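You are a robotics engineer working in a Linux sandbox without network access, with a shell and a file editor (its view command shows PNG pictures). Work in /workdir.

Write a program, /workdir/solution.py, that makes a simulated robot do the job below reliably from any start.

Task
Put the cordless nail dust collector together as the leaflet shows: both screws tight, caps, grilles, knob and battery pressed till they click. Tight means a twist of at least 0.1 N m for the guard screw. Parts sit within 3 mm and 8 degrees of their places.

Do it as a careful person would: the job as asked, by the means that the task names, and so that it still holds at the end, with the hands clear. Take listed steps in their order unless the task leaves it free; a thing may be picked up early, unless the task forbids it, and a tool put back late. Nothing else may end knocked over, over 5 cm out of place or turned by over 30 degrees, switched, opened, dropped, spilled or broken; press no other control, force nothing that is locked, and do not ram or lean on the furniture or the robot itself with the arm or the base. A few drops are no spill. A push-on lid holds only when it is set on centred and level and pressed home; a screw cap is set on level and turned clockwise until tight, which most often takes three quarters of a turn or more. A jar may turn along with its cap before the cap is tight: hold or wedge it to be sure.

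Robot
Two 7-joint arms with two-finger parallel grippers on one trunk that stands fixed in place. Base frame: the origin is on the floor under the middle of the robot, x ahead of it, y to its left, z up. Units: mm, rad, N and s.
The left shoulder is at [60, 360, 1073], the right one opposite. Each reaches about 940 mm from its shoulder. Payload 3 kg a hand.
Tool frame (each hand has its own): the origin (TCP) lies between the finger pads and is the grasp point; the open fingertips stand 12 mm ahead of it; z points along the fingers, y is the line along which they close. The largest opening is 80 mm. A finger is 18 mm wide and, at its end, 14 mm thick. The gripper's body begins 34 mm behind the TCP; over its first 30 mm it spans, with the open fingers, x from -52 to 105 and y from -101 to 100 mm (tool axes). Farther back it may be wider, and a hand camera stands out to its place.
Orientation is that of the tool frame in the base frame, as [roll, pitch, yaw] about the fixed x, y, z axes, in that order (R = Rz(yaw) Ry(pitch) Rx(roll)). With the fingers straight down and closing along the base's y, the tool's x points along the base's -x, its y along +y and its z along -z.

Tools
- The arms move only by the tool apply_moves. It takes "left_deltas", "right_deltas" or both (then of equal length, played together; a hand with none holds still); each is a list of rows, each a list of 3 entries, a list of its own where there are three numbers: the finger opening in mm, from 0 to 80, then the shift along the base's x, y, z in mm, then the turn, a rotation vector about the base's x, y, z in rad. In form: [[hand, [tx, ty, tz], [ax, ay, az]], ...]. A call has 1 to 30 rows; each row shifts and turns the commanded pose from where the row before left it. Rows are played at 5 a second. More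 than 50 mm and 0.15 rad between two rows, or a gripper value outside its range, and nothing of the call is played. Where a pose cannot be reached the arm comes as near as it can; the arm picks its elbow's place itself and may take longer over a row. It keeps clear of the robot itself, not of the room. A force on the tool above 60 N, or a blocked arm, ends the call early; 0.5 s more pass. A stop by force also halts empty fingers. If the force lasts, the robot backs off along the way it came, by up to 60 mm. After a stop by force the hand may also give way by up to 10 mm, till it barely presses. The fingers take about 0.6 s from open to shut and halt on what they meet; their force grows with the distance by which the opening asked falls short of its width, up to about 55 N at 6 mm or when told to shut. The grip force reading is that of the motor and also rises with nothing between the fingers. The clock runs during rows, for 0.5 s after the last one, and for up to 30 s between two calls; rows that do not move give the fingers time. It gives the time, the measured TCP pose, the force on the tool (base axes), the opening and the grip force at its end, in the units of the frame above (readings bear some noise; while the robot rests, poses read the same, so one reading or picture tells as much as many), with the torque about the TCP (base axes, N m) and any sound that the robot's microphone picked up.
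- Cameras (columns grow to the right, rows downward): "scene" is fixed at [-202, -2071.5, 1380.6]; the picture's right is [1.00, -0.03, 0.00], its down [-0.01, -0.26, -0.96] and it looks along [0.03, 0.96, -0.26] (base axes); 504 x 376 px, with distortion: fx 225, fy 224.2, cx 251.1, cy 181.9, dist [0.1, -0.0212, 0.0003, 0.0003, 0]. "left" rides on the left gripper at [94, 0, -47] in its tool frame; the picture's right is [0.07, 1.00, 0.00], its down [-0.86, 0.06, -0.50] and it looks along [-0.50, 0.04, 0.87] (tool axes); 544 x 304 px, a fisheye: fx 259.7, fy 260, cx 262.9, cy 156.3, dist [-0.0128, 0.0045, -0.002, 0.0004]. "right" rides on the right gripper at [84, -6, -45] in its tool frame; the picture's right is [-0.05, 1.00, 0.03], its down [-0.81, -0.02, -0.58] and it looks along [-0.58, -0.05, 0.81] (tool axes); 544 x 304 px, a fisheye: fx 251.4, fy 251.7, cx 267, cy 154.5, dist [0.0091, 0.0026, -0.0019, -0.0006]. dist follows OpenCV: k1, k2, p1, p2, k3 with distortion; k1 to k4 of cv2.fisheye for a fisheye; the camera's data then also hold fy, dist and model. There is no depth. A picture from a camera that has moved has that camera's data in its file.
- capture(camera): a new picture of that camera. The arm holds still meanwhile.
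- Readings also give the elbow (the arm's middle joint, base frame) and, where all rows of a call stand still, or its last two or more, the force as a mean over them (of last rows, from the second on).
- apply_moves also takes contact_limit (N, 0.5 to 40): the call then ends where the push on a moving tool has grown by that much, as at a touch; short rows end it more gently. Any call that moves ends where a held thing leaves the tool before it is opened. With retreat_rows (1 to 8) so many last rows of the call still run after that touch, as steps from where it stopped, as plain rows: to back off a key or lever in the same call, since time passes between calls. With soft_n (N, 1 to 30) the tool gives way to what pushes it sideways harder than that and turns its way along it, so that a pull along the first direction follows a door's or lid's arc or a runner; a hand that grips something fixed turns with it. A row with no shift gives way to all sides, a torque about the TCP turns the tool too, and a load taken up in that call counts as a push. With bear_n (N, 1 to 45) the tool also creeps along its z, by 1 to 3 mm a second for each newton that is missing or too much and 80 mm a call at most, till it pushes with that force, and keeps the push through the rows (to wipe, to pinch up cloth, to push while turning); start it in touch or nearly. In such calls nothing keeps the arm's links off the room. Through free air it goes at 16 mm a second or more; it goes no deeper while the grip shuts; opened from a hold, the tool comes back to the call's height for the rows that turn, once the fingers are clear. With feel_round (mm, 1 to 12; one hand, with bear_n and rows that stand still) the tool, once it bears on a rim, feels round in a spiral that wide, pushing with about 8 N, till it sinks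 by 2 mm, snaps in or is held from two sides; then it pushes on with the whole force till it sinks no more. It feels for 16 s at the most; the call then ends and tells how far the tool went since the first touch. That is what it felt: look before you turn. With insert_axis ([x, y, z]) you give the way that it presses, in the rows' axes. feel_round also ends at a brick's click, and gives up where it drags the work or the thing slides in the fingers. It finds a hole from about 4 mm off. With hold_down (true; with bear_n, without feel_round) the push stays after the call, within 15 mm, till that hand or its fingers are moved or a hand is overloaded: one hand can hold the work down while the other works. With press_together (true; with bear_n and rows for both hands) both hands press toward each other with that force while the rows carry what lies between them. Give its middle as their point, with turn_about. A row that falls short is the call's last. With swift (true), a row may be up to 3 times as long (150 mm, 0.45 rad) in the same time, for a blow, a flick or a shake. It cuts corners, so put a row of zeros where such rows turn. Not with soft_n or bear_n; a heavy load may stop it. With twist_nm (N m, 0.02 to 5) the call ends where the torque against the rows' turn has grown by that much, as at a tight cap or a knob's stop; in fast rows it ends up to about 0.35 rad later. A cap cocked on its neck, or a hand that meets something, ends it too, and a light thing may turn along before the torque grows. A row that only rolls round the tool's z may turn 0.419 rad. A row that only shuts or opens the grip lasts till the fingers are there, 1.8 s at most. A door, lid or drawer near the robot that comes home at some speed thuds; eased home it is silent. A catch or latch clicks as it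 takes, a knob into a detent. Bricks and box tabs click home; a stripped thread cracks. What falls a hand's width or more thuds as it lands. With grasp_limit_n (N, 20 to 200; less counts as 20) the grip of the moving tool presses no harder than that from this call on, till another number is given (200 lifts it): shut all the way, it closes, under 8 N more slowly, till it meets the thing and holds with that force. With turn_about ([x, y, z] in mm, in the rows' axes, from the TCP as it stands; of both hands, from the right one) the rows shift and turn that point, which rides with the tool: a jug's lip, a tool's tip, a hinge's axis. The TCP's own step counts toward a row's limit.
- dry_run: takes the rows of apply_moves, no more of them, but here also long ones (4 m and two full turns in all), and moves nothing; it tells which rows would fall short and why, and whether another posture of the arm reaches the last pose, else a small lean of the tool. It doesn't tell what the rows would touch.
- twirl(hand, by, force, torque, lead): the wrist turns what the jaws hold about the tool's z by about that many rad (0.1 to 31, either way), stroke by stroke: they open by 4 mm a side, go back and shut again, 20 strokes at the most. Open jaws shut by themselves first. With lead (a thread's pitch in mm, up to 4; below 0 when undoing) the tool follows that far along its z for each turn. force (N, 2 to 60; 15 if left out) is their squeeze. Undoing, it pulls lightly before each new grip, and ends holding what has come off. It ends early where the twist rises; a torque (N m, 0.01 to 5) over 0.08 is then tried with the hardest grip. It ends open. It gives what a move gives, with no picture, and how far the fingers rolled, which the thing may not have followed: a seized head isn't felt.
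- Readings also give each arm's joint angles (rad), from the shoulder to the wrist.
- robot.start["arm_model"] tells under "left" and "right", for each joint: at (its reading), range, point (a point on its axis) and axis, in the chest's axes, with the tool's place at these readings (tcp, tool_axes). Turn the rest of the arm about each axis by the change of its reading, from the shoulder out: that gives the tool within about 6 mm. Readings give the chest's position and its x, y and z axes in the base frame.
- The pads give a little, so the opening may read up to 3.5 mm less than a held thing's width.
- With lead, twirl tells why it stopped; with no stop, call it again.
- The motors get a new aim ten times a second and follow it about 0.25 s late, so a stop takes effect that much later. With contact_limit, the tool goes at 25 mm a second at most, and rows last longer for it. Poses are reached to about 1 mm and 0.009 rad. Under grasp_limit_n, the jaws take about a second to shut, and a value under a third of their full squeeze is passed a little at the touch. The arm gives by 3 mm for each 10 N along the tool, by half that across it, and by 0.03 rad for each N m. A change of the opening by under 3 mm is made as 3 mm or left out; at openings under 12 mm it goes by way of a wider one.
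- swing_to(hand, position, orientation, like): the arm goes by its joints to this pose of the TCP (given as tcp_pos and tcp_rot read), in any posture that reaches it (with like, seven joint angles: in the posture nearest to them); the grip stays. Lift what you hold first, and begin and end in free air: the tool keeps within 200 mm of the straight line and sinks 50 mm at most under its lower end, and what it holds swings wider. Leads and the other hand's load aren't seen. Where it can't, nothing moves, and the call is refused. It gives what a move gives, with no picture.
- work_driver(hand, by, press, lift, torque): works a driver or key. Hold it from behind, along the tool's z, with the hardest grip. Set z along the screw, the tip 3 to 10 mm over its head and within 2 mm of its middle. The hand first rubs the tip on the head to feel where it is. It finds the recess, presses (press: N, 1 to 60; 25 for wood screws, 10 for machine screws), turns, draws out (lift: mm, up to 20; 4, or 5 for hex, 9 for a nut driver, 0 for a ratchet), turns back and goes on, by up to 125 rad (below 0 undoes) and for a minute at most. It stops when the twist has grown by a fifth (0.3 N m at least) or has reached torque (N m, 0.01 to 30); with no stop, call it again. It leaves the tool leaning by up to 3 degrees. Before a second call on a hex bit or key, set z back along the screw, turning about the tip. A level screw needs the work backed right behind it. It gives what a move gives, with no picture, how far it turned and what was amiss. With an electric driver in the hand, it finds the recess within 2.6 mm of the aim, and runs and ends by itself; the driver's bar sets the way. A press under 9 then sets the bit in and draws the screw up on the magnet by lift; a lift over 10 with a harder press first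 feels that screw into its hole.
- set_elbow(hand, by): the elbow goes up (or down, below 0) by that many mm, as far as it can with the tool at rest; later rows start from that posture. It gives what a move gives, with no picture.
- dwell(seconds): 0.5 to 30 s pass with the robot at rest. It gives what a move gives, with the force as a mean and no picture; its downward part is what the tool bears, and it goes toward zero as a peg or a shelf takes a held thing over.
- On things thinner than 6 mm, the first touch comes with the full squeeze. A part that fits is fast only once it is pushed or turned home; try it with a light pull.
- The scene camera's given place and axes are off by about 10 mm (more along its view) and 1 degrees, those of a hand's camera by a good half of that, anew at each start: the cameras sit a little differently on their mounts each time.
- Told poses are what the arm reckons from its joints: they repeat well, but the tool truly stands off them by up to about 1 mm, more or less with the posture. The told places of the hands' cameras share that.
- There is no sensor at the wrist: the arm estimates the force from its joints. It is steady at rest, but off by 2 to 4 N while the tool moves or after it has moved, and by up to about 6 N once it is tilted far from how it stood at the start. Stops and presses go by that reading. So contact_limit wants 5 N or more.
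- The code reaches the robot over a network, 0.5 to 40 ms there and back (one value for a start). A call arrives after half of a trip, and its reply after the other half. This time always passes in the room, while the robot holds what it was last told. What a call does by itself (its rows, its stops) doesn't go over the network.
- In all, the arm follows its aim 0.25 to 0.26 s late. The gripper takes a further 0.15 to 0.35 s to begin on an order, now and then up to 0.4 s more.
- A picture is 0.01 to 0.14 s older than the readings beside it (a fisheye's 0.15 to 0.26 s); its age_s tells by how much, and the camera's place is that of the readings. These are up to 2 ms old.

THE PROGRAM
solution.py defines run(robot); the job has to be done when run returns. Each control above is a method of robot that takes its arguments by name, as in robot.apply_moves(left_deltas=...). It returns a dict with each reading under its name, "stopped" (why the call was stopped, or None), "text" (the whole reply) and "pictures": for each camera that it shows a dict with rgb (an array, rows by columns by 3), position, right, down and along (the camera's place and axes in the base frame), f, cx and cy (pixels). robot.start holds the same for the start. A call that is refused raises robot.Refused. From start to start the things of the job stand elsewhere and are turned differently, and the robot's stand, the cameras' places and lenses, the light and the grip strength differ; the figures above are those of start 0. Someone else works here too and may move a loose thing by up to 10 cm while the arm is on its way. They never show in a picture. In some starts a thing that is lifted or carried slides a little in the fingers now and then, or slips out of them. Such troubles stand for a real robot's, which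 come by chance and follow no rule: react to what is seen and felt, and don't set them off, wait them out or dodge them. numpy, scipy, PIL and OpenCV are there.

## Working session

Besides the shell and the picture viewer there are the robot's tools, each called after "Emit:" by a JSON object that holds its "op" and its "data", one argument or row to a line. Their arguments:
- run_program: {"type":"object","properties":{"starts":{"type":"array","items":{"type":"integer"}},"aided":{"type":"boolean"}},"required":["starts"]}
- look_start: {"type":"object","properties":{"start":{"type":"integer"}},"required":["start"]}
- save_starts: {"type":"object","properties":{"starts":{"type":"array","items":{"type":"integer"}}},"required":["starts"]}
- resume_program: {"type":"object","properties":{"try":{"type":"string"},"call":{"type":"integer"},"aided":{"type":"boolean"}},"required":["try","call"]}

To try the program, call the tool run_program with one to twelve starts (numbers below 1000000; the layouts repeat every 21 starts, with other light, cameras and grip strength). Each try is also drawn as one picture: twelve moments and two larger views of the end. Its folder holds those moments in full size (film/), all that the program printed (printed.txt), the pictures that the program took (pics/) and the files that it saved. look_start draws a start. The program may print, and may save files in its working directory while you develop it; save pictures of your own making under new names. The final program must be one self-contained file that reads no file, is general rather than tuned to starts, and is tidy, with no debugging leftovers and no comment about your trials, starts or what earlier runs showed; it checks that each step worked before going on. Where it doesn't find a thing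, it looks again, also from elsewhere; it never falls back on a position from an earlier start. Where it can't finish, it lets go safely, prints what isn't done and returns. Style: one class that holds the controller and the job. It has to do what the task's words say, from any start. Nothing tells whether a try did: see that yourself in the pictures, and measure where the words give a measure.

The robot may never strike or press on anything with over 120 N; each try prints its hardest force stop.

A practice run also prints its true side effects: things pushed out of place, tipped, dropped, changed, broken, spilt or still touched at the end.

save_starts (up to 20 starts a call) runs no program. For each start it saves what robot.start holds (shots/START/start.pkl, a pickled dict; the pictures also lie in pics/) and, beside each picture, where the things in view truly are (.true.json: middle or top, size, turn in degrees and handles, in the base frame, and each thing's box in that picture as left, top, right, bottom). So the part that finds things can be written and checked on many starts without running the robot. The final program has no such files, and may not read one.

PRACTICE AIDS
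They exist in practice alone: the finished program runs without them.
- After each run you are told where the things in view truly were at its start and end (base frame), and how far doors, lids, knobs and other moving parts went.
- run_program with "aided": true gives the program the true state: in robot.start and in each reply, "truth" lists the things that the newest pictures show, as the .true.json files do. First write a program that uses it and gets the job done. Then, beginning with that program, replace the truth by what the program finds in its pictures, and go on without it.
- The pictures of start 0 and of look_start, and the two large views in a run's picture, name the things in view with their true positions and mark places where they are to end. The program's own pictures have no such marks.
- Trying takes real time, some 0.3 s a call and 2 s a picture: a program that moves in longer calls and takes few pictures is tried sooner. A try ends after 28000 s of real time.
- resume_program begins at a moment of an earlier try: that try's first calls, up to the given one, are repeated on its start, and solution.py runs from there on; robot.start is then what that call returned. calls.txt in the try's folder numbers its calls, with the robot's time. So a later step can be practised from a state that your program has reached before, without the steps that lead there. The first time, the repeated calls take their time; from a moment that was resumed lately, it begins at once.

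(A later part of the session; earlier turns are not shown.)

```bash
cd /workdir && ls && ls dev | head -100 && wc -l src/*.py && ps aux | grep python | head
```

```text
dev
pics
runs
shots
solution.py
src
start0
v
a.txt
b.txt
base.py
build.py
cmp.py
collect1.py
dry1.txt
ed.py
fake.py
final_053.py
geo.py
layouts.pk
lg.sh
lst.py
lst2.py
lst3.py
m_collect.py
m_drag.py
m_drv.py
m_mix.py
m_once.py
m_only.py
m_stress.py
m_three.py
meas.py
mont.py
off.py
off_old.py
par.sh
pk.py
screws.pk
sm.sh
stock1.pk
stock1000.pk
stock1001.pk
stock1002.pk
stock1003.pk
stock1004.pk
stock1005.pk
stock1006.pk
stock1007.pk
stock1008.pk
stock1009.pk
stock1010.pk
stock1011.pk
stock1012.pk
stock1013.pk
stock1014.pk
stock1015.pk
stock1016.pk
stock1017.pk
stock1018.pk
stock1019.pk
stock1020.pk
stock1021.pk
stock1022.pk
stock1023.pk
stock1024.pk
stock1025.pk
stock1026.pk
stock1027.pk
stock1028.pk
stock1029.pk
stock1030.pk
stock1031.pk
stock1032.pk
stock1033.pk
stock1034.pk
stock1035.pk
stock1036.pk
stock1037.pk
stock1038.pk
stock1039.pk
stock1040.pk
stock1041.pk
stock1042.pk
stock1043.pk
stock1044.pk
stock1045.pk
stock1046.pk
stock1047.pk
stock1048.pk
stock1049.pk
stock1050.pk
stock1051.pk
stock1052.pk
stock1053.pk
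stock1054.pk
stock1055.pk
stock1056.pk
stock1057.pk
stock1058.pk
stock1059.pk
stock1060.pk
stock1061.pk
stock1062.pk
stock1063.pk
stock1064.pk
stock1065.pk
stock1066.pk
   224 src/a_geometry.py
   264 src/b_vision.py
   234 src/c_finding.py
   398 src/d_planning.py
   871 src/e_job.py
    56 src/f_run.py
  2047 total
agent    15658  0.0  0.0   4320  2660 ?        S    12:46   0:00 grep python
```

```bash
cd /workdir && cat src/e_job.py
```

```text
# ---------------------------------------------------------------- the controller and the job

PARTS = (FAN, CAP, GUARD, SCREW, FILTER, GRILLE, BATTERY, KNOB, REST)
FLAT_TOPPED = (FILTER, GRILLE, BATTERY, REST)
SEARCH_ORDER = (DRIVER, REST, FAN, BATTERY, FILTER, GUARD, GRILLE, CAP, KNOB, SCREW)
SURVEY = ((-96, 360, 155, 0, 14), (-96, 110, 135, 0, 15), (0, 53, 130, 90, 12), (81, 110, 130, 170, 19), (67, 360, 145, 165, 24))
CLEAR, SURE, LIKELY = .6, .52, .4
ATTEMPTS = 6
THREAD, PITCH = 7, 1
FIRM, TIGHT = .46, .3


def middle_of(part):
    return carry(part.pose, part.kind.form.middle)


def ridge_of(part):
    """The line that a part has to be seen from both sides of, or zero."""
    if part.kind in (CAP, KNOB):
        return np.cross(Z, part.pose[:3, 2])
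    return part.pose[:3, :3] @ (Y * (part.kind is REST) + Z * (part.kind is DRIVER))


class Setback(Exception):
    """A step did not go as planned."""


class Assembler:
    """Drives the two arms, keeps track of where everything is, and builds the dust collector."""

    def __init__(self, robot):
        self.robot, self.reading, self.sounds = robot, robot.start, []
        self.hands = [Record(name=name, side=side, offset=np.zeros(3), correction=np.eye(4), opening=80., load=None,
                             shoulder=robot.start['chest position'] + np.array([60., 360 * side, 0]),
                             parking=shift(600, 520 * side, 1010) @ DOWN) for name, side in SIDE.items()]
        for hand in self.hands:
            hand.aim = self.tool(hand)
            hand.mount = inverse(hand.aim) @ told_pose(robot.start['pictures'][hand.name])
            hand.posture = self.read(hand, 'joint angles')
        self.shoulders = [hand.shoulder for hand in self.hands]
        self.housing = self.board = self.leaflet = None
        self.parts, self.doubts, self.places, self.map = [], {}, {}, Record(key=None)
        self.vanished, self.jammed = [], False
        self.done = []  #D

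    # ------------------------------------------------------------ moving

    def read(self, hand, name):
        return np.array(self.reading[f'{hand.name}_{name}'], float)

    def tool(self, hand):
        pose = shift(*self.read(hand, 'tcp_pos') + hand.offset)
        pose[:3, :3] = Rotation.from_euler('xyz', self.read(hand, 'tcp_rot')).as_matrix()
        return pose

    def rows(self, hand, poses):
        """The rows that lead through the poses. The robot takes them in tenths of a mm."""
        rows = []
        for pose in poses:
            step, swing = (pose - hand.aim)[:3, 3].round(1), np.radians(rotation_of(pose @ inverse(hand.aim))).round(4)
            rows.append([float(hand.opening), step.tolist(), swing.tolist()])
            hand.aim = twist(np.r_[hand.aim[:3, 3] + step, np.degrees(swing)]) @ shift(*-hand.aim[:3, 3]) @ hand.aim
        return rows

    def play(self, *tracks, **options):
        """Plays the rows of one hand or of both. Tells whether they were played to the end."""
        for first in range(0, len(tracks[0][1]), 30):
            self.reading = self.robot.apply_moves(
                **{f'{hand.name}_deltas': rows[first:first + 30] for hand, rows in tracks}, **options)
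            text, stopped = self.reading['text'], self.reading['stopped']
            self.sounds += re.findall('snap|click|pop|crack', ' '.join(re.findall('heard:.*', text)))
            if stopped or 'out of reach' in text or 'bear_n' in options:
                for hand, _ in tracks:
                    hand.aim = self.tool(hand)
                if 'left the tool' in text:
                    self.lose(tracks[0][0])
                return False
        return True

    def lose(self, hand):
        """Notes about where the hand's load has fallen."""
        part, hand.load = hand.load, None
        if part:
            pose = self.tool(hand) @ part.held
            part.pose = shift(0, 0, 5 - headroom(self.terrain(part), 0, carry(pose, part.kind.form.middle))) @ pose
        raise Setback('it slipped out of the fingers')

    def move(self, hand, *goals, stride=48.):
        """Goes through free air by way of the goals and comes to rest. Tells whether the tool got there."""
        rows = [row for goal in (*goals, goals[-1]) for row in self.rows(hand, steps(hand.aim, goal, stride))]
        self.play((hand, rows))
        error = inverse(goals[-1]) @ self.tool(hand)
        hand.aim = hand.aim @ twist(.35 * untwist(inverse(hand.aim) @ self.tool(hand)))
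        hand.unloaded = self.read(hand, 'ft_force')
        return length(error[:3, 3]) < 5 and length(rotation_of(error)) < 2.5

    def lower(self, hand, distance, stride=5., limit=8, up=Z):
        """Goes straight down until the tool meets something. Tells how much of the distance is left."""
        goal = shift(*-distance * up) @ hand.aim
        if not self.play((hand, self.rows(hand, steps(hand.aim, goal, stride))), contact_limit=limit):
            hand.aim = shift(*up * (up @ (hand.aim - goal)[:3, 3])) @ goal
        return up @ (self.tool(hand) - goal)[:3, 3]

    def lift(self, hand, distance, up=Z):
        self.play((hand, self.rows(hand, steps(hand.aim, shift(*distance * up) @ hand.aim, 12))))

    def press(self, hand, force, deepest, ease=True):
        """Pushes down until the force is reached, something clicks or the tool is at the deepest height.

        The arm stretches outward under the load, so the push is aimed a little toward its shoulder.
        Tells the lowest height that the tool reached.
        """
        inward = unit((hand.shoulder - hand.aim[:3, 3]) * (1, 1, 0))
        begun, heard, push = hand.aim, len(self.sounds), np.zeros(3)
        while push[2] < force - 2 and len(self.sounds) == heard and self.tool(hand)[2, 3] > deepest and (begun - hand.aim)[2, 3] < 70:
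            step = np.clip((force - push[2]) / 3, 1, 4) * (.19 * inward - Z) + np.clip(push * (.12, .12, 0), -1, 1)
            if not self.play((hand, self.rows(hand, [shift(*step) @ hand.aim]))):
                break
            push = self.read(hand, 'ft_force') - hand.unloaded
        reached = self.tool(hand)[2, 3]
        if ease:
            self.play((hand, self.rows(hand, steps(hand.aim, shift(0, 0, reached - begun[2, 3]) @ begun, 10))))
        return reached

    def set_fingers(self, hand, opening, **options):
        hand.opening = min(opening, 80)
        self.play((hand, self.rows(hand, [hand.aim] * 2)), **options)

    def fly(self, hand, goal):
        points = np.vstack([BODY, finger_points(self.read(hand, 'width')), finger_points(hand.opening)])
        load, floor, stride = np.zeros((0, 3)), self.ceiling(), 48
        if hand.load:
            load, floor, stride = carry(hand.load.held, hand.load.kind.form.sparse), self.board[2, 3] + BOARD + 27, 25
        return self.move(hand, *flight(self.terrain(), hand.shoulder, hand.aim, goal, points, load, floor), stride=stride)

    def unwind(self, hand):
        """Brings the arm to its parking place in its first posture."""
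        raised = shift(0, 0, max(self.ceiling() + 215 - hand.aim[2, 3], 0)) @ hand.aim
        for tool in (raised, shift(*raised[:3, 3]) @ DOWN, hand.parking):
            self.move(hand, *route(hand.shoulder, hand.aim, tool)[::4])
            with suppress(self.robot.Refused):
                self.reading = self.robot.swing_to(hand=hand.name, position=hand.parking[:3, 3].tolist(),
                                                   orientation=[np.pi, 0, np.pi], like=hand.posture.tolist())
                hand.aim = self.tool(hand)
                return
        raise Setback('the arm is stuck')

    def park(self, hand):
        if length((hand.aim - hand.parking)[:3, 3]) > 10:
            if not self.fly(hand, hand.parking) or np.abs(self.read(hand, 'joint angles') - hand.posture).max() > 1.5:
                self.unwind(hand)

    def travel(self, hand, goal, alone=True):
        """Takes the hand over all things to the goal, with the other hand out of the way."""
        if alone:
            self.park(self.other(hand))
        if not self.fly(hand, goal):
            self.unwind(hand)
            if not self.fly(hand, goal):
                raise Setback('the arm does not get there')

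    @staticmethod
    def feasible(plan):
        if not np.isfinite(plan.cost):
            raise Setback('no hand can get at it')
        return plan

    def other(self, hand):
        return self.hands[hand is self.hands[0]]

    # ------------------------------------------------------------ what stands where

    def assembly(self):
        """The shape of the housing with the parts that are on it."""
        return joined([(SHAPES['housing'], np.zeros(3))] + [(p.kind.form, p.seat[:3, 3]) for p in self.parts if p.fitted])

    def loose(self, *without):
        away = [id(part) for part in (*without, *(hand.load for hand in self.hands))]
        return [part for part in self.parts if not part.fitted and id(part) not in away]

    def things(self, *without):
        fixed = [(self.assembly(), self.housing), (SHAPES['blocks'], self.board), (SHAPES['leaflet'], self.leaflet)]
        return [(form, pose) for form, pose in fixed if pose is not None] + [(p.kind.form, p.pose) for p in self.loose(*without)]

    def terrain(self, *without):
        things = self.things(*without) + [(SHAPES['board'], self.board)] if self.board is not None else []
        key = [(form.hull.sum(), pose.round(1).tolist()) for form, pose in things]
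        if key != self.map.key:
            self.map = Record(key=key, terrain=make_terrain(things, self.board[2, 3] + TABLE if things else 0))
        return self.map.terrain

    def bare_board(self):
        return make_terrain([(SHAPES['board'], self.board)], self.board[2, 3] + TABLE)

    def drawn(self):
        """How far the board has been drawn toward the robot."""
        return (inverse(self.board) @ self.places['board'])[0, 3]

    def ceiling(self):
        """A height that no loose part reaches."""
        return self.shoulders[0][2] - 150 if self.board is None else self.board[2, 3] + 8

    # ------------------------------------------------------------ looking

    def look(self, hand):
        picture = self.robot.capture(camera=hand.name)['pictures'][hand.name]
        return make_view(picture, hand, self.read(hand, 'width'))

    def look_from(self, hand, tool, alone=True):
        hand.opening = 80
        self.travel(hand, tool, alone)
        return self.look(hand)

    def overview(self):
        """Finds the housing roughly."""
        for hand, y in ((self.hands[1], -130), (self.hands[0], 60), (self.hands[1], -300), (self.hands[0], 250)):
            view = self.look_from(hand, shift(560, y, hand.shoulder[2] - 15) @ DOWN)
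            fit = find_housing(view, hand.shoulder[2] - 300)
            note('overview', fit.share, fit.pose[:3, 3])  #D
            if fit.share > .4:
                self.housing = self.board = levelled(fit.pose)
                self.leaflet = find_leaflet([view], self.housing)
                return
        raise Setback('the housing is not to be seen')

    def look_around(self, hand):
        """Pictures of the hand's half of the board from the front, the side and the back."""
        tools = [self.board @ shift(x, y * hand.side, z) @ turn(Z, -yaw * hand.side) @ turn(Y, pitch) @ DOWN
                 for x, y, z, yaw, pitch in SURVEY]
        return [self.look_from(hand, within_reach(self.terrain(), hand.shoulder, tool)) for tool in tools]

    def touch(self, point, hands, leeway=5):
        """Sets the shut fingertips of one of the hands down on the point. Tells that hand, and the height that it feels."""
        plan = pressing(self.terrain(), [h.shoulder for h in hands], point, [h.aim for h in hands])
        hand = hands[self.feasible(plan).arm]
        hand.opening = 0
        self.travel(hand, shift(0, 0, leeway + 15) @ plan.choice)
        if self.lower(hand, leeway + 12) < 2:
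            self.lower(hand, 9, stride=1.2, limit=6)
        return hand, point[2] + (self.tool(hand) - plan.choice)[2, 3]

    def survey(self):
        """Measures the housing with each hand, sets both to the same frame, and finds all other things."""
        self.overview()
        views = []
        for hand in self.hands[::-1]:
            own = [self.look_from(hand, self.board @ shift(-170, 150 * hand.side, 250) @ DOWN)] + self.look_around(hand)
            self.housing = calibrate(own, self.housing)[0]
            note('calibrated', hand.name, housing=self.housing)  #D
            level = self.touch(carry(self.housing, (-62, 90 * hand.side, 0)), [hand])[1]
            felt = abs(level - self.housing[2, 3]) < 4
            self.housing, hand.correction = calibrate(own, self.housing, level if felt else None)
            note('felt', hand.name, housing=self.housing)  #D
            if views:
                hand.offset = (self.board - self.housing)[:3, 3]
                hand.aim = shift(*hand.offset) @ hand.aim
            self.housing = self.board = shift(*hand.offset) @ self.housing
            views += [altered(view, camera=shift(*hand.offset) @ view.camera) for view in own]
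        self.leaflet = find_leaflet(views, self.housing)
        note('leaflet', (inverse(self.housing) @ self.leaflet)[:3, 3])  #D
        self.places['board'] = self.board
        self.take_stock(views)

    def find_housing_again(self, views, height=.4):
        """Follows the housing, which stands loose on the board. Tells its pose as these views show it."""
        for span, enough in ((5, .5), (36, .36), (105, .45)):
            fit = follow(views, self.assembly(), self.housing, (span, span, 0), spread(min(span / 3, 30), 1), (3, 3, height, .05, .05, 1))
            note('housing', span, fit.share, untwist(inverse(self.housing) @ fit.pose), housing=fit.pose)  #D
            if fit.share > enough:
                self.housing = shift(0, 0, (self.board - fit.pose)[2, 3]) @ levelled(fit.pose)
                return levelled(fit.pose)
        raise Setback('the housing is not where it was')

    def look_again(self):
        """Looks over the whole board and finds everything anew."""
        views = [view for hand in sorted(self.hands, key=lambda hand: hand.aim[2, 3]) for view in self.look_around(hand)]
        self.find_housing_again(views[1:4] + views[6:9])
        poses = sweep(views, SHAPES['blocks'], [self.board @ turn(Z, a) for a in spread(2, .5)], lattice(spread(20, 1), spread(8, 1), [0]), 2)
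        self.board = levelled(best_fit(views, SHAPES['board'], poses, (3, 3, .001, .001, .001, 1), screens=self.things()[:1]).pose)
        note('board', board=self.board)  #D
        self.take_stock(views)

    def inspect(self, kind, spot, part=None):
        """The best fit of a part of the kind at the spot, seen from near, with the views that were taken."""
        ridge = ridge_of(part) if part else np.zeros(3)
        plan = self.feasible(viewpoints(self.terrain(), self.shoulders, spot, kind.form.radius, self.ceiling(), ridge))
        views, things = [self.look_from(self.hands[plan.arm], tool) for tool in plan.choice], self.things(part)
< truncated lines 290-623 >
...top, self.hands, kind.entry)
        proud = level - top[2]
        home = self.tool(hand)[2, 3] - proud
        if self.unclicked(kind) or kind in (FILTER, REST):
            proud = self.press(hand, 54 if kind.clicks else 30, home - 5) - home
        if proud > 1:
            proud = self.press(hand, 30 if kind is CAP else 48, home + .3) - home
        note('pressed', proud, self.sounds)  #D
        self.move(hand, shift(0, 0, 30) @ hand.aim)
        if not -4.5 < proud < 2:
            self.miss(part)
        if self.unclicked(kind):
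            raise Setback('it has not clicked')

    def mount(self, kind, number):
        """Fetches a part of the kind and makes it fast in the seat of that number."""
        seat = kind.seats[number - 1]
        part = next((part for part in self.parts if part.kind is kind
                     and (part.fitted == number or not part.fitted and not self.jammed and self.sits_in(part, seat))), None)
        if part is None:
            for other in self.loose():
                if other.kind is not kind and (np.abs(carry(inverse(self.housing), middle_of(other))[:2]) < (80, 120)).all():
                    self.set_aside(other, middle_of(other))
            parts, goal = self.available(kind), self.goal(kind, seat)
            part = min(parts, key=lambda part: len(parts) > 1 and min(self.plan(part, goal).cost, 40)
                       - middle_of(part) @ (0, np.sign(seat[1, 3]) / 200, .3))
            hand, landing = self.fetch(part, goal)
            self.jammed = False
            self.insert(hand, levelled(inverse(self.housing) @ landing))
            self.check_seat(part, hand, seat)
        if not part.fitted:
            part.fitted, part.seat = number, seat
        if kind is SCREW:
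            self.run_down(part)
        elif kind is not FAN:
            self.press_home(part)

    # ------------------------------------------------------------ the screws

    def roll(self, hand, angle, sink):
        """Rolls the wrist clockwise while it sinks, opens the fingers, and rolls back above the guard's collars."""
        start, end, shares = hand.aim, shift(0, 0, -sink) @ hand.aim, np.linspace(0, 1, int(angle / 23.6) + 2)
        self.play((hand, self.rows(hand, [shift(0, 0, -sink * share) @ start @ turn(Z, angle * share) for share in shares[1:]])))
        self.set_fingers(hand, 17)
        self.play((hand, self.rows(hand, [shift(0, 0, 7) @ end @ turn(Z, angle * share) for share in (1, *shares[::-1], 0)])))
        self.lower(hand, 7)

    def run_down(self, screw):
        """Turns the screw down with the fingers until its head lies on the guard.

        The fingers open only where they stand alongside the guard's collars.
        """
        for tolerance, squeeze in ((.45, 20), (.45, 30), (1, 40), (1, 40)):
            point = carry(self.housing, (*screw.seat[:2, 3], SCREW.height - THREAD))
            hand = min(self.hands, key=lambda hand: length(point - hand.shoulder))
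            proud = self.touch(point, [hand], 10)[1] - point[2] if screw.seat[2, 3] else THREAD - 1
            note('proud', proud)  #D
            if proud < -2.5 or proud > THREAD + 2:
                self.miss(screw)
            if proud < tolerance:
                return
            yaws = [yaw for yaw in easy_yaw(hand.shoulder, point) + spread(141, 3) if abs(turn(Z, yaw)[:, 1] @ self.housing[:, 1]) < .67]
            hand.opening, screw.seat = 19, shift(*screw.seat[:2, 3], -THREAD)
            self.travel(hand, shift(*point + (proud + 9.3 + 16) * Z) @ turn(Z, yaws[-1]) @ DOWN)
            if self.lower(hand, 16, stride=3, limit=6) > 2:
                self.lift(hand, 20)
                raise Setback('the fingers met something')
            gain = PITCH * np.ptp(yaws) / 360
            for _ in np.arange(proud, -1 if proud > 2 else -.3, -gain):
                self.set_fingers(hand, 0, grasp_limit_n=squeeze)
                if abs(self.read(hand, 'width') - 10) > 2.5:
                    break
                self.roll(hand, np.ptp(yaws), gain * (self.tool(hand)[2, 3] > point[2] + 9.9))
            self.let_go(hand)
        raise Setback('it does not turn down')

    def head_of(self, screw):
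        return self.housing @ screw.seat @ shift(0, 0, SCREW.height)

    def aim_driver(self, hand, screw, bearing):
        """Brings the screwdriver's tip over the screw while the other hand watches. Tells the tool's poses for a stroke."""
        driver, watcher = hand.load, self.other(hand)
        head = self.head_of(screw)
        stroke = inverse(self.housing) @ self.feasible(driver_stroke(self.terrain(), hand.shoulder, head, driver.held, bearing)).choice
        self.travel(hand, self.housing @ shift(0, 0, 22) @ stroke[0] @ inverse(driver.held))
        first, second = self.feasible(onlooking(self.terrain(), watcher.shoulder, head[:3, 3], hand.aim)).choice
        views = [self.look_from(watcher, first, alone=False)]
        self.move(watcher, second)
        views.append(self.look(watcher))
        self.move(watcher, first)
        self.park(watcher)
        tool = self.tool(hand)
        poses = [tool @ turn(X, a) @ turn(Y, b) @ driver.held for a in spread(6, 1.2) for b in spread(14, 1.2)]
        poses = sweep(views, DRIVER.form, poses, lattice(spread(5, .6), spread(5, .6), spread(9, 1.5)), 6)
        fit = best_fit(views, DRIVER.form, poses, (5, 5, 3, 3, 3, .1), reaches=(2, 1.5))
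        note('tip', fit.share, (fit.pose - tool @ driver.held)[:3, 3], rotation_of(fit.pose @ inverse(tool @ driver.held)), driver=fit.pose)  #D
        if fit.share < LIKELY:
            raise Setback('the screwdriver has slid in the fingers')
        driver.held = inverse(tool) @ fit.pose
        return self.find_housing_again(views, height=3) @ stroke @ inverse(driver.held)

    def torque_at(self, hand, tool):
        """Takes the tool to the pose. Tells the torque about the vertical, in N m; each reading is rather noisy."""
        self.play((hand, self.rows(hand, steps(hand.aim, tool))))
        return self.read(hand, 'moment')[2]

    def drive(self, hand, stroke):
        """Sets the screwdriver into the screw, makes the stroke and turns back.

        Tells 1 if the screw came up firm, and one half if it only was stiff at the end of the stroke.
        """
        self.move(hand, shift(0, 0, 14) @ stroke[0])
        self.lower(hand, 22, stride=2, limit=6)
        self.press(hand, 12, stroke[0][2, 3] - 8, ease=False)
        pressed, passed = shift(*(hand.aim - stroke[0])[:3, 3]), [stroke[0]]
        torques = [self.torque_at(hand, hand.aim) for _ in range(4)]
        for tool in (tool for ends in itertools.pairwise(stroke) for tool in steps(*ends)):
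            torques.append(self.torque_at(hand, pressed @ tool))
            passed.append(tool)
            firm = np.mean(torques[-3:]) - np.convolve(torques[-18:], [.25] * 4, 'valid').min() > FIRM
            if firm or self.reading['stopped']:
                break
        self.torque_at(hand, pressed @ steps(passed[-1], passed[-2], swing=3)[0])
        self.lift(hand, 14)
        free = [self.torque_at(hand, shift(0, 0, 4) @ hand.aim) for _ in range(4)]
        note('twists', ' '.join('%.2f' % t for t in torques), self.read(hand, 'joint angles'), 'free %.2f' % np.mean(free), 'net %.2f' % (np.mean(torques[-3:]) - np.mean(free)))  #D
        self.move(hand, *shift(0, 0, 24) @ passed[::-1])
        return (1 if firm else .5) * (np.mean(torques[-3:]) - np.mean(free) > TIGHT)

    def tighten(self):
        """Tightens both screws with the screwdriver, which the hand holds crosswise."""
        driver, slack = self.available(DRIVER)[0], [part for part in self.parts if part.kind is SCREW and part.tight < 1]
        if 'driver' not in self.places:
            self.locate(driver)
            self.places['driver'] = inverse(self.board) @ driver.pose
        if slack:
            hand = self.fetch(driver, stop(self.head_of(slack[0]), seat=True))[0]
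            for screw in slack:
                for bearing in (55, 55, 35, 55, 15, 55):
                    if screw.tight < 1:
                        screw.tight += self.drive(hand, self.aim_driver(hand, screw, bearing))
                if screw.tight < 1:
                    raise Setback('a screw does not come tight')
            self.put_down(hand, self.board @ self.places['driver'])

    def lay_back_driver(self):
        """Makes sure that the screwdriver lies where it lay."""
        driver, place = self.available(DRIVER)[0], self.board @ self.places['driver']
        for _ in range(3):
            self.locate(driver)
            if length(middle_of(driver) - carry(place, DRIVER.form.middle)) < 22 and angle_between(driver.pose[:3, 2], place[:3, 2]) < 16:
                return
            self.set_down(*self.fetch(driver, stop(place)), place)
        raise Setback('the screwdriver does not stay in its place')

    # ------------------------------------------------------------ bringing the work within reach

    def rides(self, part):
        """Whether the part lies on the board rather than on the table."""
        return inside(SHAPES['board'], self.board, [[*middle_of(part)[:2], self.board[2, 3] + BOARD - 5]])[0]

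    def follow_board(self, motion):
        for part in filter(self.rides, self.loose()):
            part.pose = motion @ part.pose
        self.board = motion @ self.board
        return motion

    def shove(self, direction, distance):
        """Pushes with both hands, stopping short of a hard push. Tells how far they got.

        An arm that pushes outward also bears down, so that push is aimed a little upward.
        """
        starts, aimed, gone, pushes = [hand.aim for hand in self.hands], 0, 0, [0]
        while gone < distance - 1 and min(pushes[-4:]) < 48 and aimed < distance + 30:
            aimed += min((54 - pushes[-1]) / 4, 7, distance + 2 - gone)
            step = shift(*aimed * direction + .25 * pushes[-1] * (direction[0] > 0) * Z)
            self.play(*[(hand, self.rows(hand, steps(hand.aim, step @ start))) for hand, start in zip(self.hands, starts)])
            gone = np.mean([(self.tool(hand) - start)[:3, 3] @ direction for hand, start in zip(self.hands, starts)])
            pushes.append(max(length(self.read(hand, 'ft_force') - hand.unloaded) for hand in self.hands))
            if self.reading['stopped']:
                break
        return gone

    def slide_board(self, distance):
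        """Pushes the board away from the robot, or toward it, by its two blocks."""
        blocks, way = SHAPES['blocks'].solids[::-1], np.sign(distance)
        tools = [self.clear_for(lambda other: pushing(self.terrain(other), hand.shoulder, self.board, block, way),
                                [carry(self.board, block.hull.mean(0))]).choice for hand, block in zip(self.hands, blocks)]
        for hand, tool in zip(self.hands, tools):
            hand.opening = 0
            self.travel(hand, shift(0, 0, 40) @ tool, alone=hand is self.hands[0])
            if self.lower(hand, 40) > 3:
                raise Setback('the fingers met something')
        gone = way * max(self.shove(way * self.board[:3, 0], abs(distance) + 7) - 7, 0)
        self.housing = self.follow_board(shift(*self.board[:3, 0] * gone)) @ self.housing
        for step in (-4 * way * self.board[:3, 0], 50 * Z):
            self.play(*[(hand, self.rows(hand, steps(hand.aim, shift(*step) @ self.tool(hand), 15))) for hand in self.hands])
        reckoned = self.housing
        self.find_housing_again([self.look_from(self.hands[1], self.housing @ shift(-100, y, 160) @ DOWN) for y in (-70, 20)])
        self.follow_board(self.housing @ inverse(reckoned))
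        note('slid', gone)  #D
        if abs(gone - distance) > 12:
            raise Setback('the board does not slide')

    def push_board_back(self):
        if abs(self.drawn()) > 12:
            self.slide_board(self.drawn())

    def pick_costs(self, part, terrain, shoulders):
        return (picks(part.kind, terrain, shoulders, part.pose)[0] + [grip.cost for grip in GRIPS[part.kind.name]]).min(1)

    def before_board(self, distance):
        """The parts that the board would push along the table if it were drawn nearer by the distance, or that might roll off it."""
        hulls = [(part, carry(inverse(self.board) @ part.pose, part.kind.form.hull)) for part in self.loose()]
        return [part for part, hull in hulls if distance and part.kind is not DRIVER and (
            ((hull[:, 0] < -168) & (hull[:, 0] > -185 - distance) & (hull[:, 2] < BOARD - 5)).any()
            or part.kind in (REST, SCREW) and self.rides(part) and hull[:, 0].mean() - part.kind.height < -170)]

    def draw_board(self):
        """Draws the board nearer if parts or seats lie at the end of the arms' reach. Tells how far."""
        distances = np.array([d for d in (0, 18, 30, 50, 70, 90, 110, 128) if d + self.drawn() < 130 or not d])
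        shoulders = [shoulder + (d - 6) * self.board[:3, 0] for d in distances for shoulder in self.shoulders]
        costs = np.interp(distances, (0, 90, 130), (0, 3, 9)) + 6 * (distances > 0) + [4 * len(self.before_board(d)) for d in distances]
        for part in filter(self.rides, self.loose()):
            if length((middle_of(part) - self.shoulders)[:, :2]).min() > 730:
                costs += np.minimum(self.pick_costs(part, self.terrain(part), shoulders), 40).reshape(-1, 2).min(1)
        for seat in SCREW.seats + KNOB.seats + BATTERY.seats:
            tool = self.housing @ shift(*seat[:2, 3], 30) @ DOWN
            efforts = np.reshape([strain(self.terrain(), shoulder, tool[None]) for shoulder in shoulders], (-1, 2)).min(1)
            costs += np.minimum(efforts, 5 if seat[0, 3] > 50 else 40)
        distance = distances[costs.argmin()]
        note('draw', distance, costs, *self.before_board(distance))  #D
        if distance:
            for part in self.before_board(distance):
                self.set_aside(part, carry(self.board, (-90, 310, BOARD)))
            self.slide_board(-distance)
        return distance

    def free_hemmed_parts(self):
        """Moves parts away from the housing that the parts put in before them would keep the hand from."""
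        for part in self.loose():
            if part.kind in PARTS[3:] and (np.abs(carry(inverse(self.housing), middle_of(part))[:2]) < (200, 230)).all():
                earlier = [(kind.form, self.housing @ seat) for kind in PARTS[:PARTS.index(part.kind)] for seat in kind.seats]
                fixed = self.things(*self.parts) + [(SHAPES['board'], self.board)]
                now, later = (self.pick_costs(part, make_terrain(things, self.board[2, 3] + TABLE), self.shoulders).min()
                              for things in (fixed, fixed + earlier))
                note('hemmed?', part, now, later)  #D
                if later > now + 6:
                    self.set_aside(part, middle_of(part))
```

```bash
cd /workdir && cat src/f_run.py && cat dev/build.py && cat dev/t24.py | head -60
```

```text
    # ------------------------------------------------------------ the job

    def empty_hands(self):
        """Puts whatever a hand holds back where it was taken, or else on a free spot."""
        for hand in self.hands:
            with suppress(Setback, self.robot.Refused):
                if hand.load and self.read(hand, 'width') < 2:
                    self.lose(hand)
                if hand.load:
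                    self.put_down(hand, hand.load.pose)
            with suppress(Setback):
                if hand.load:
                    self.lower(hand, 300)
                    self.let_go(hand)

    def persist(self, step, *arguments):
        """Does a step; after a setback, takes a new look at everything and tries again."""
        for attempt in range(ATTEMPTS):
            try:
                if attempt and self.places:
                    self.look_again()
                return step(*arguments)
            except (Setback, self.robot.Refused) as setback:
                note('SETBACK', setback)  #D
                reason = setback
                self.empty_hands()
        raise Setback(reason)

    def work_through(self, tasks):
        for number, (_, *step) in enumerate(tasks):
            name = _  #D
            if name in self.done: continue  #D
            checkpoint(self, name)  #D
            try:
                self.doubts.clear()
                self.persist(*step)
            except Setback as setback:
                return print(f'Stopped because {setback}. Not done:', ', '.join(task[0] for task in tasks[number:]))
            self.done.append(name)  #D

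    def work(self):
        tasks = [('find the housing', self.survey), ('find the parts', self.count_parts),
                 ('draw the board nearer', self.draw_board), ('make room', self.free_hemmed_parts)]
        for kind in PARTS:
            tasks += [(f'fit {kind.name} {number + 1}', self.mount, kind, number + 1) for number in range(len(kind.seats))]
            if kind is SCREW:
                tasks += [('tighten the screws', self.tighten), ('lay the screwdriver back', self.lay_back_driver)]
        self.work_through(tasks)
        if self.places:
            self.work_through([('push the board back', self.push_board_back)])
        self.work_through([(f'take the {hand.name} hand away', self.park, hand) for hand in self.hands])


def run(robot):
    Assembler(robot).work()
"""build.py final | build.py [main.py] [try call]"""
import sys,glob,re
src=''.join(open(f).read() for f in sorted(glob.glob('/workdir/src/*.py'))); a=sys.argv[1:]
if a==['final']: src=re.sub(r'(?m)^.*  #D\n','',src)
else:
    src+=open('/workdir/dev/wrap.py').read()
    if a and a[0].endswith('.py'): src+=open(a.pop(0)).read()
    if a: src+='RESUME=%r\n'%[(t,int(c)) for t,c in zip(a[::2],a[1::2])]
compile(src,'solution.py','exec'); open('/workdir/solution.py','w').write(src); print(src.count('\n'),'lines')
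"""dry planning of the whole job: t24.py layout.. | run:call"""
exec(open('/workdir/dev/off.py').read())
import io
class Dry(Assembler):
    def locate(s,p): pass
    def pick(s,part,hop):
        hand=s.hands[hop.arm]; hand.load=part; part.held=inverse(hop.grip.tool); l=[angle_between((p@hop.grip.tool)[:3,2],-Z) for p in (hop.start,hop.end)]
        if not hop.stop.seat or hop.cost>5.5: out.append('%s%s%.0f(%.0f,%.0f)%s'%(part.kind.name[:3],'LR'[hop.arm],hop.cost,*l,'' if hop.stop.seat else '>'))
        return hand
    def insert(s,hand,seat): hand.load=None
    def check_seat(s,*a): pass
    def set_down(s,hand,landing,pose): hand.load.pose=pose; hand.load=None
    def press_home(s,p): pass
    def drag(s,part):
        plan=dragging(part.kind,s.terrain(part),s.shoulders,part.pose,s.board)
        if np.isfinite(plan.cost): part.pose=shift(*plan.choice*9)@part.pose; out.append('drag%s'%plan.choice[:2].round(1))
        return np.isfinite(plan.cost)
    def hand_over(s,giver):
        part,taker=giver.load,s.other(giver); across=part.held@shift(0,0,42)@turn(X,180)@inverse(part.held)
        m=meeting(s.terrain(),[giver.shoulder,taker.shoulder],giver.shoulder*X+(500,0,s.ceiling()+190),across); out.append('meet%.1f %s %s'%(m.cost,m.choice[0][:3].round(1).tolist(),m.choice[1][:3].round(1).tolist()))
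        part.held=inverse(across)@part.held; taker.load=part; giver.load=None; return taker
    def run_down(s,p): p.seat=shift(*p.seat[:2,3],-THREAD)
    def look_again(s): pass
    def survey(s): pass
    def park(s,h): pass
    def read(s,h,n): return np.array(33.) if n=='width' else Assembler.read(s,h,n)
    def drive(s,h,stroke): return True
    def aim_driver(s,h,screw,b): out.append('d%.0f'%driver_stroke(s.terrain(),h.shoulder,s.head_of(screw),h.load.held,b).cost)
    def persist(s,step,*a):
        try: step(*a)
        except Setback as e: out.append('FAIL:%s:%s'%(a[0].name if a else step.__name__,str(e)[:7])); dump(state(s),'dev/stock99.pk'); raise
    def slide_board(s,distance):
        for hand,block in zip(s.hands,SHAPES['blocks'].solids[::-1]): s.clear_for(lambda o:pushing(s.terrain(o),hand.shoulder,s.board,block,np.sign(distance)),[carry(s.board,block.hull.mean(0))])
        S=shift(*s.board[:3,0]*distance); s.housing=s.follow_board(S)@s.housing; out.append('[%d]'%distance)
checkpoint=inspect=lambda *a:0
for n in sys.argv[1:]:
    a=restore('runs/%s/ck%04d.pk'%(n.split(':')[0],int(n.split(':')[1])) if ':' in n else 'dev/stock%s.pk'%n); a.__class__=Dry; DEV.log=io.StringIO(); out=[]; t0=time.time(); exec(os.environ.get('PRE','')); a.work(); print(n,'%.0fs'%(time.time()-t0),*out,flush=True)
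    if os.environ.get('V'): print(DEV.log.getvalue())
show(tile([],1))
```

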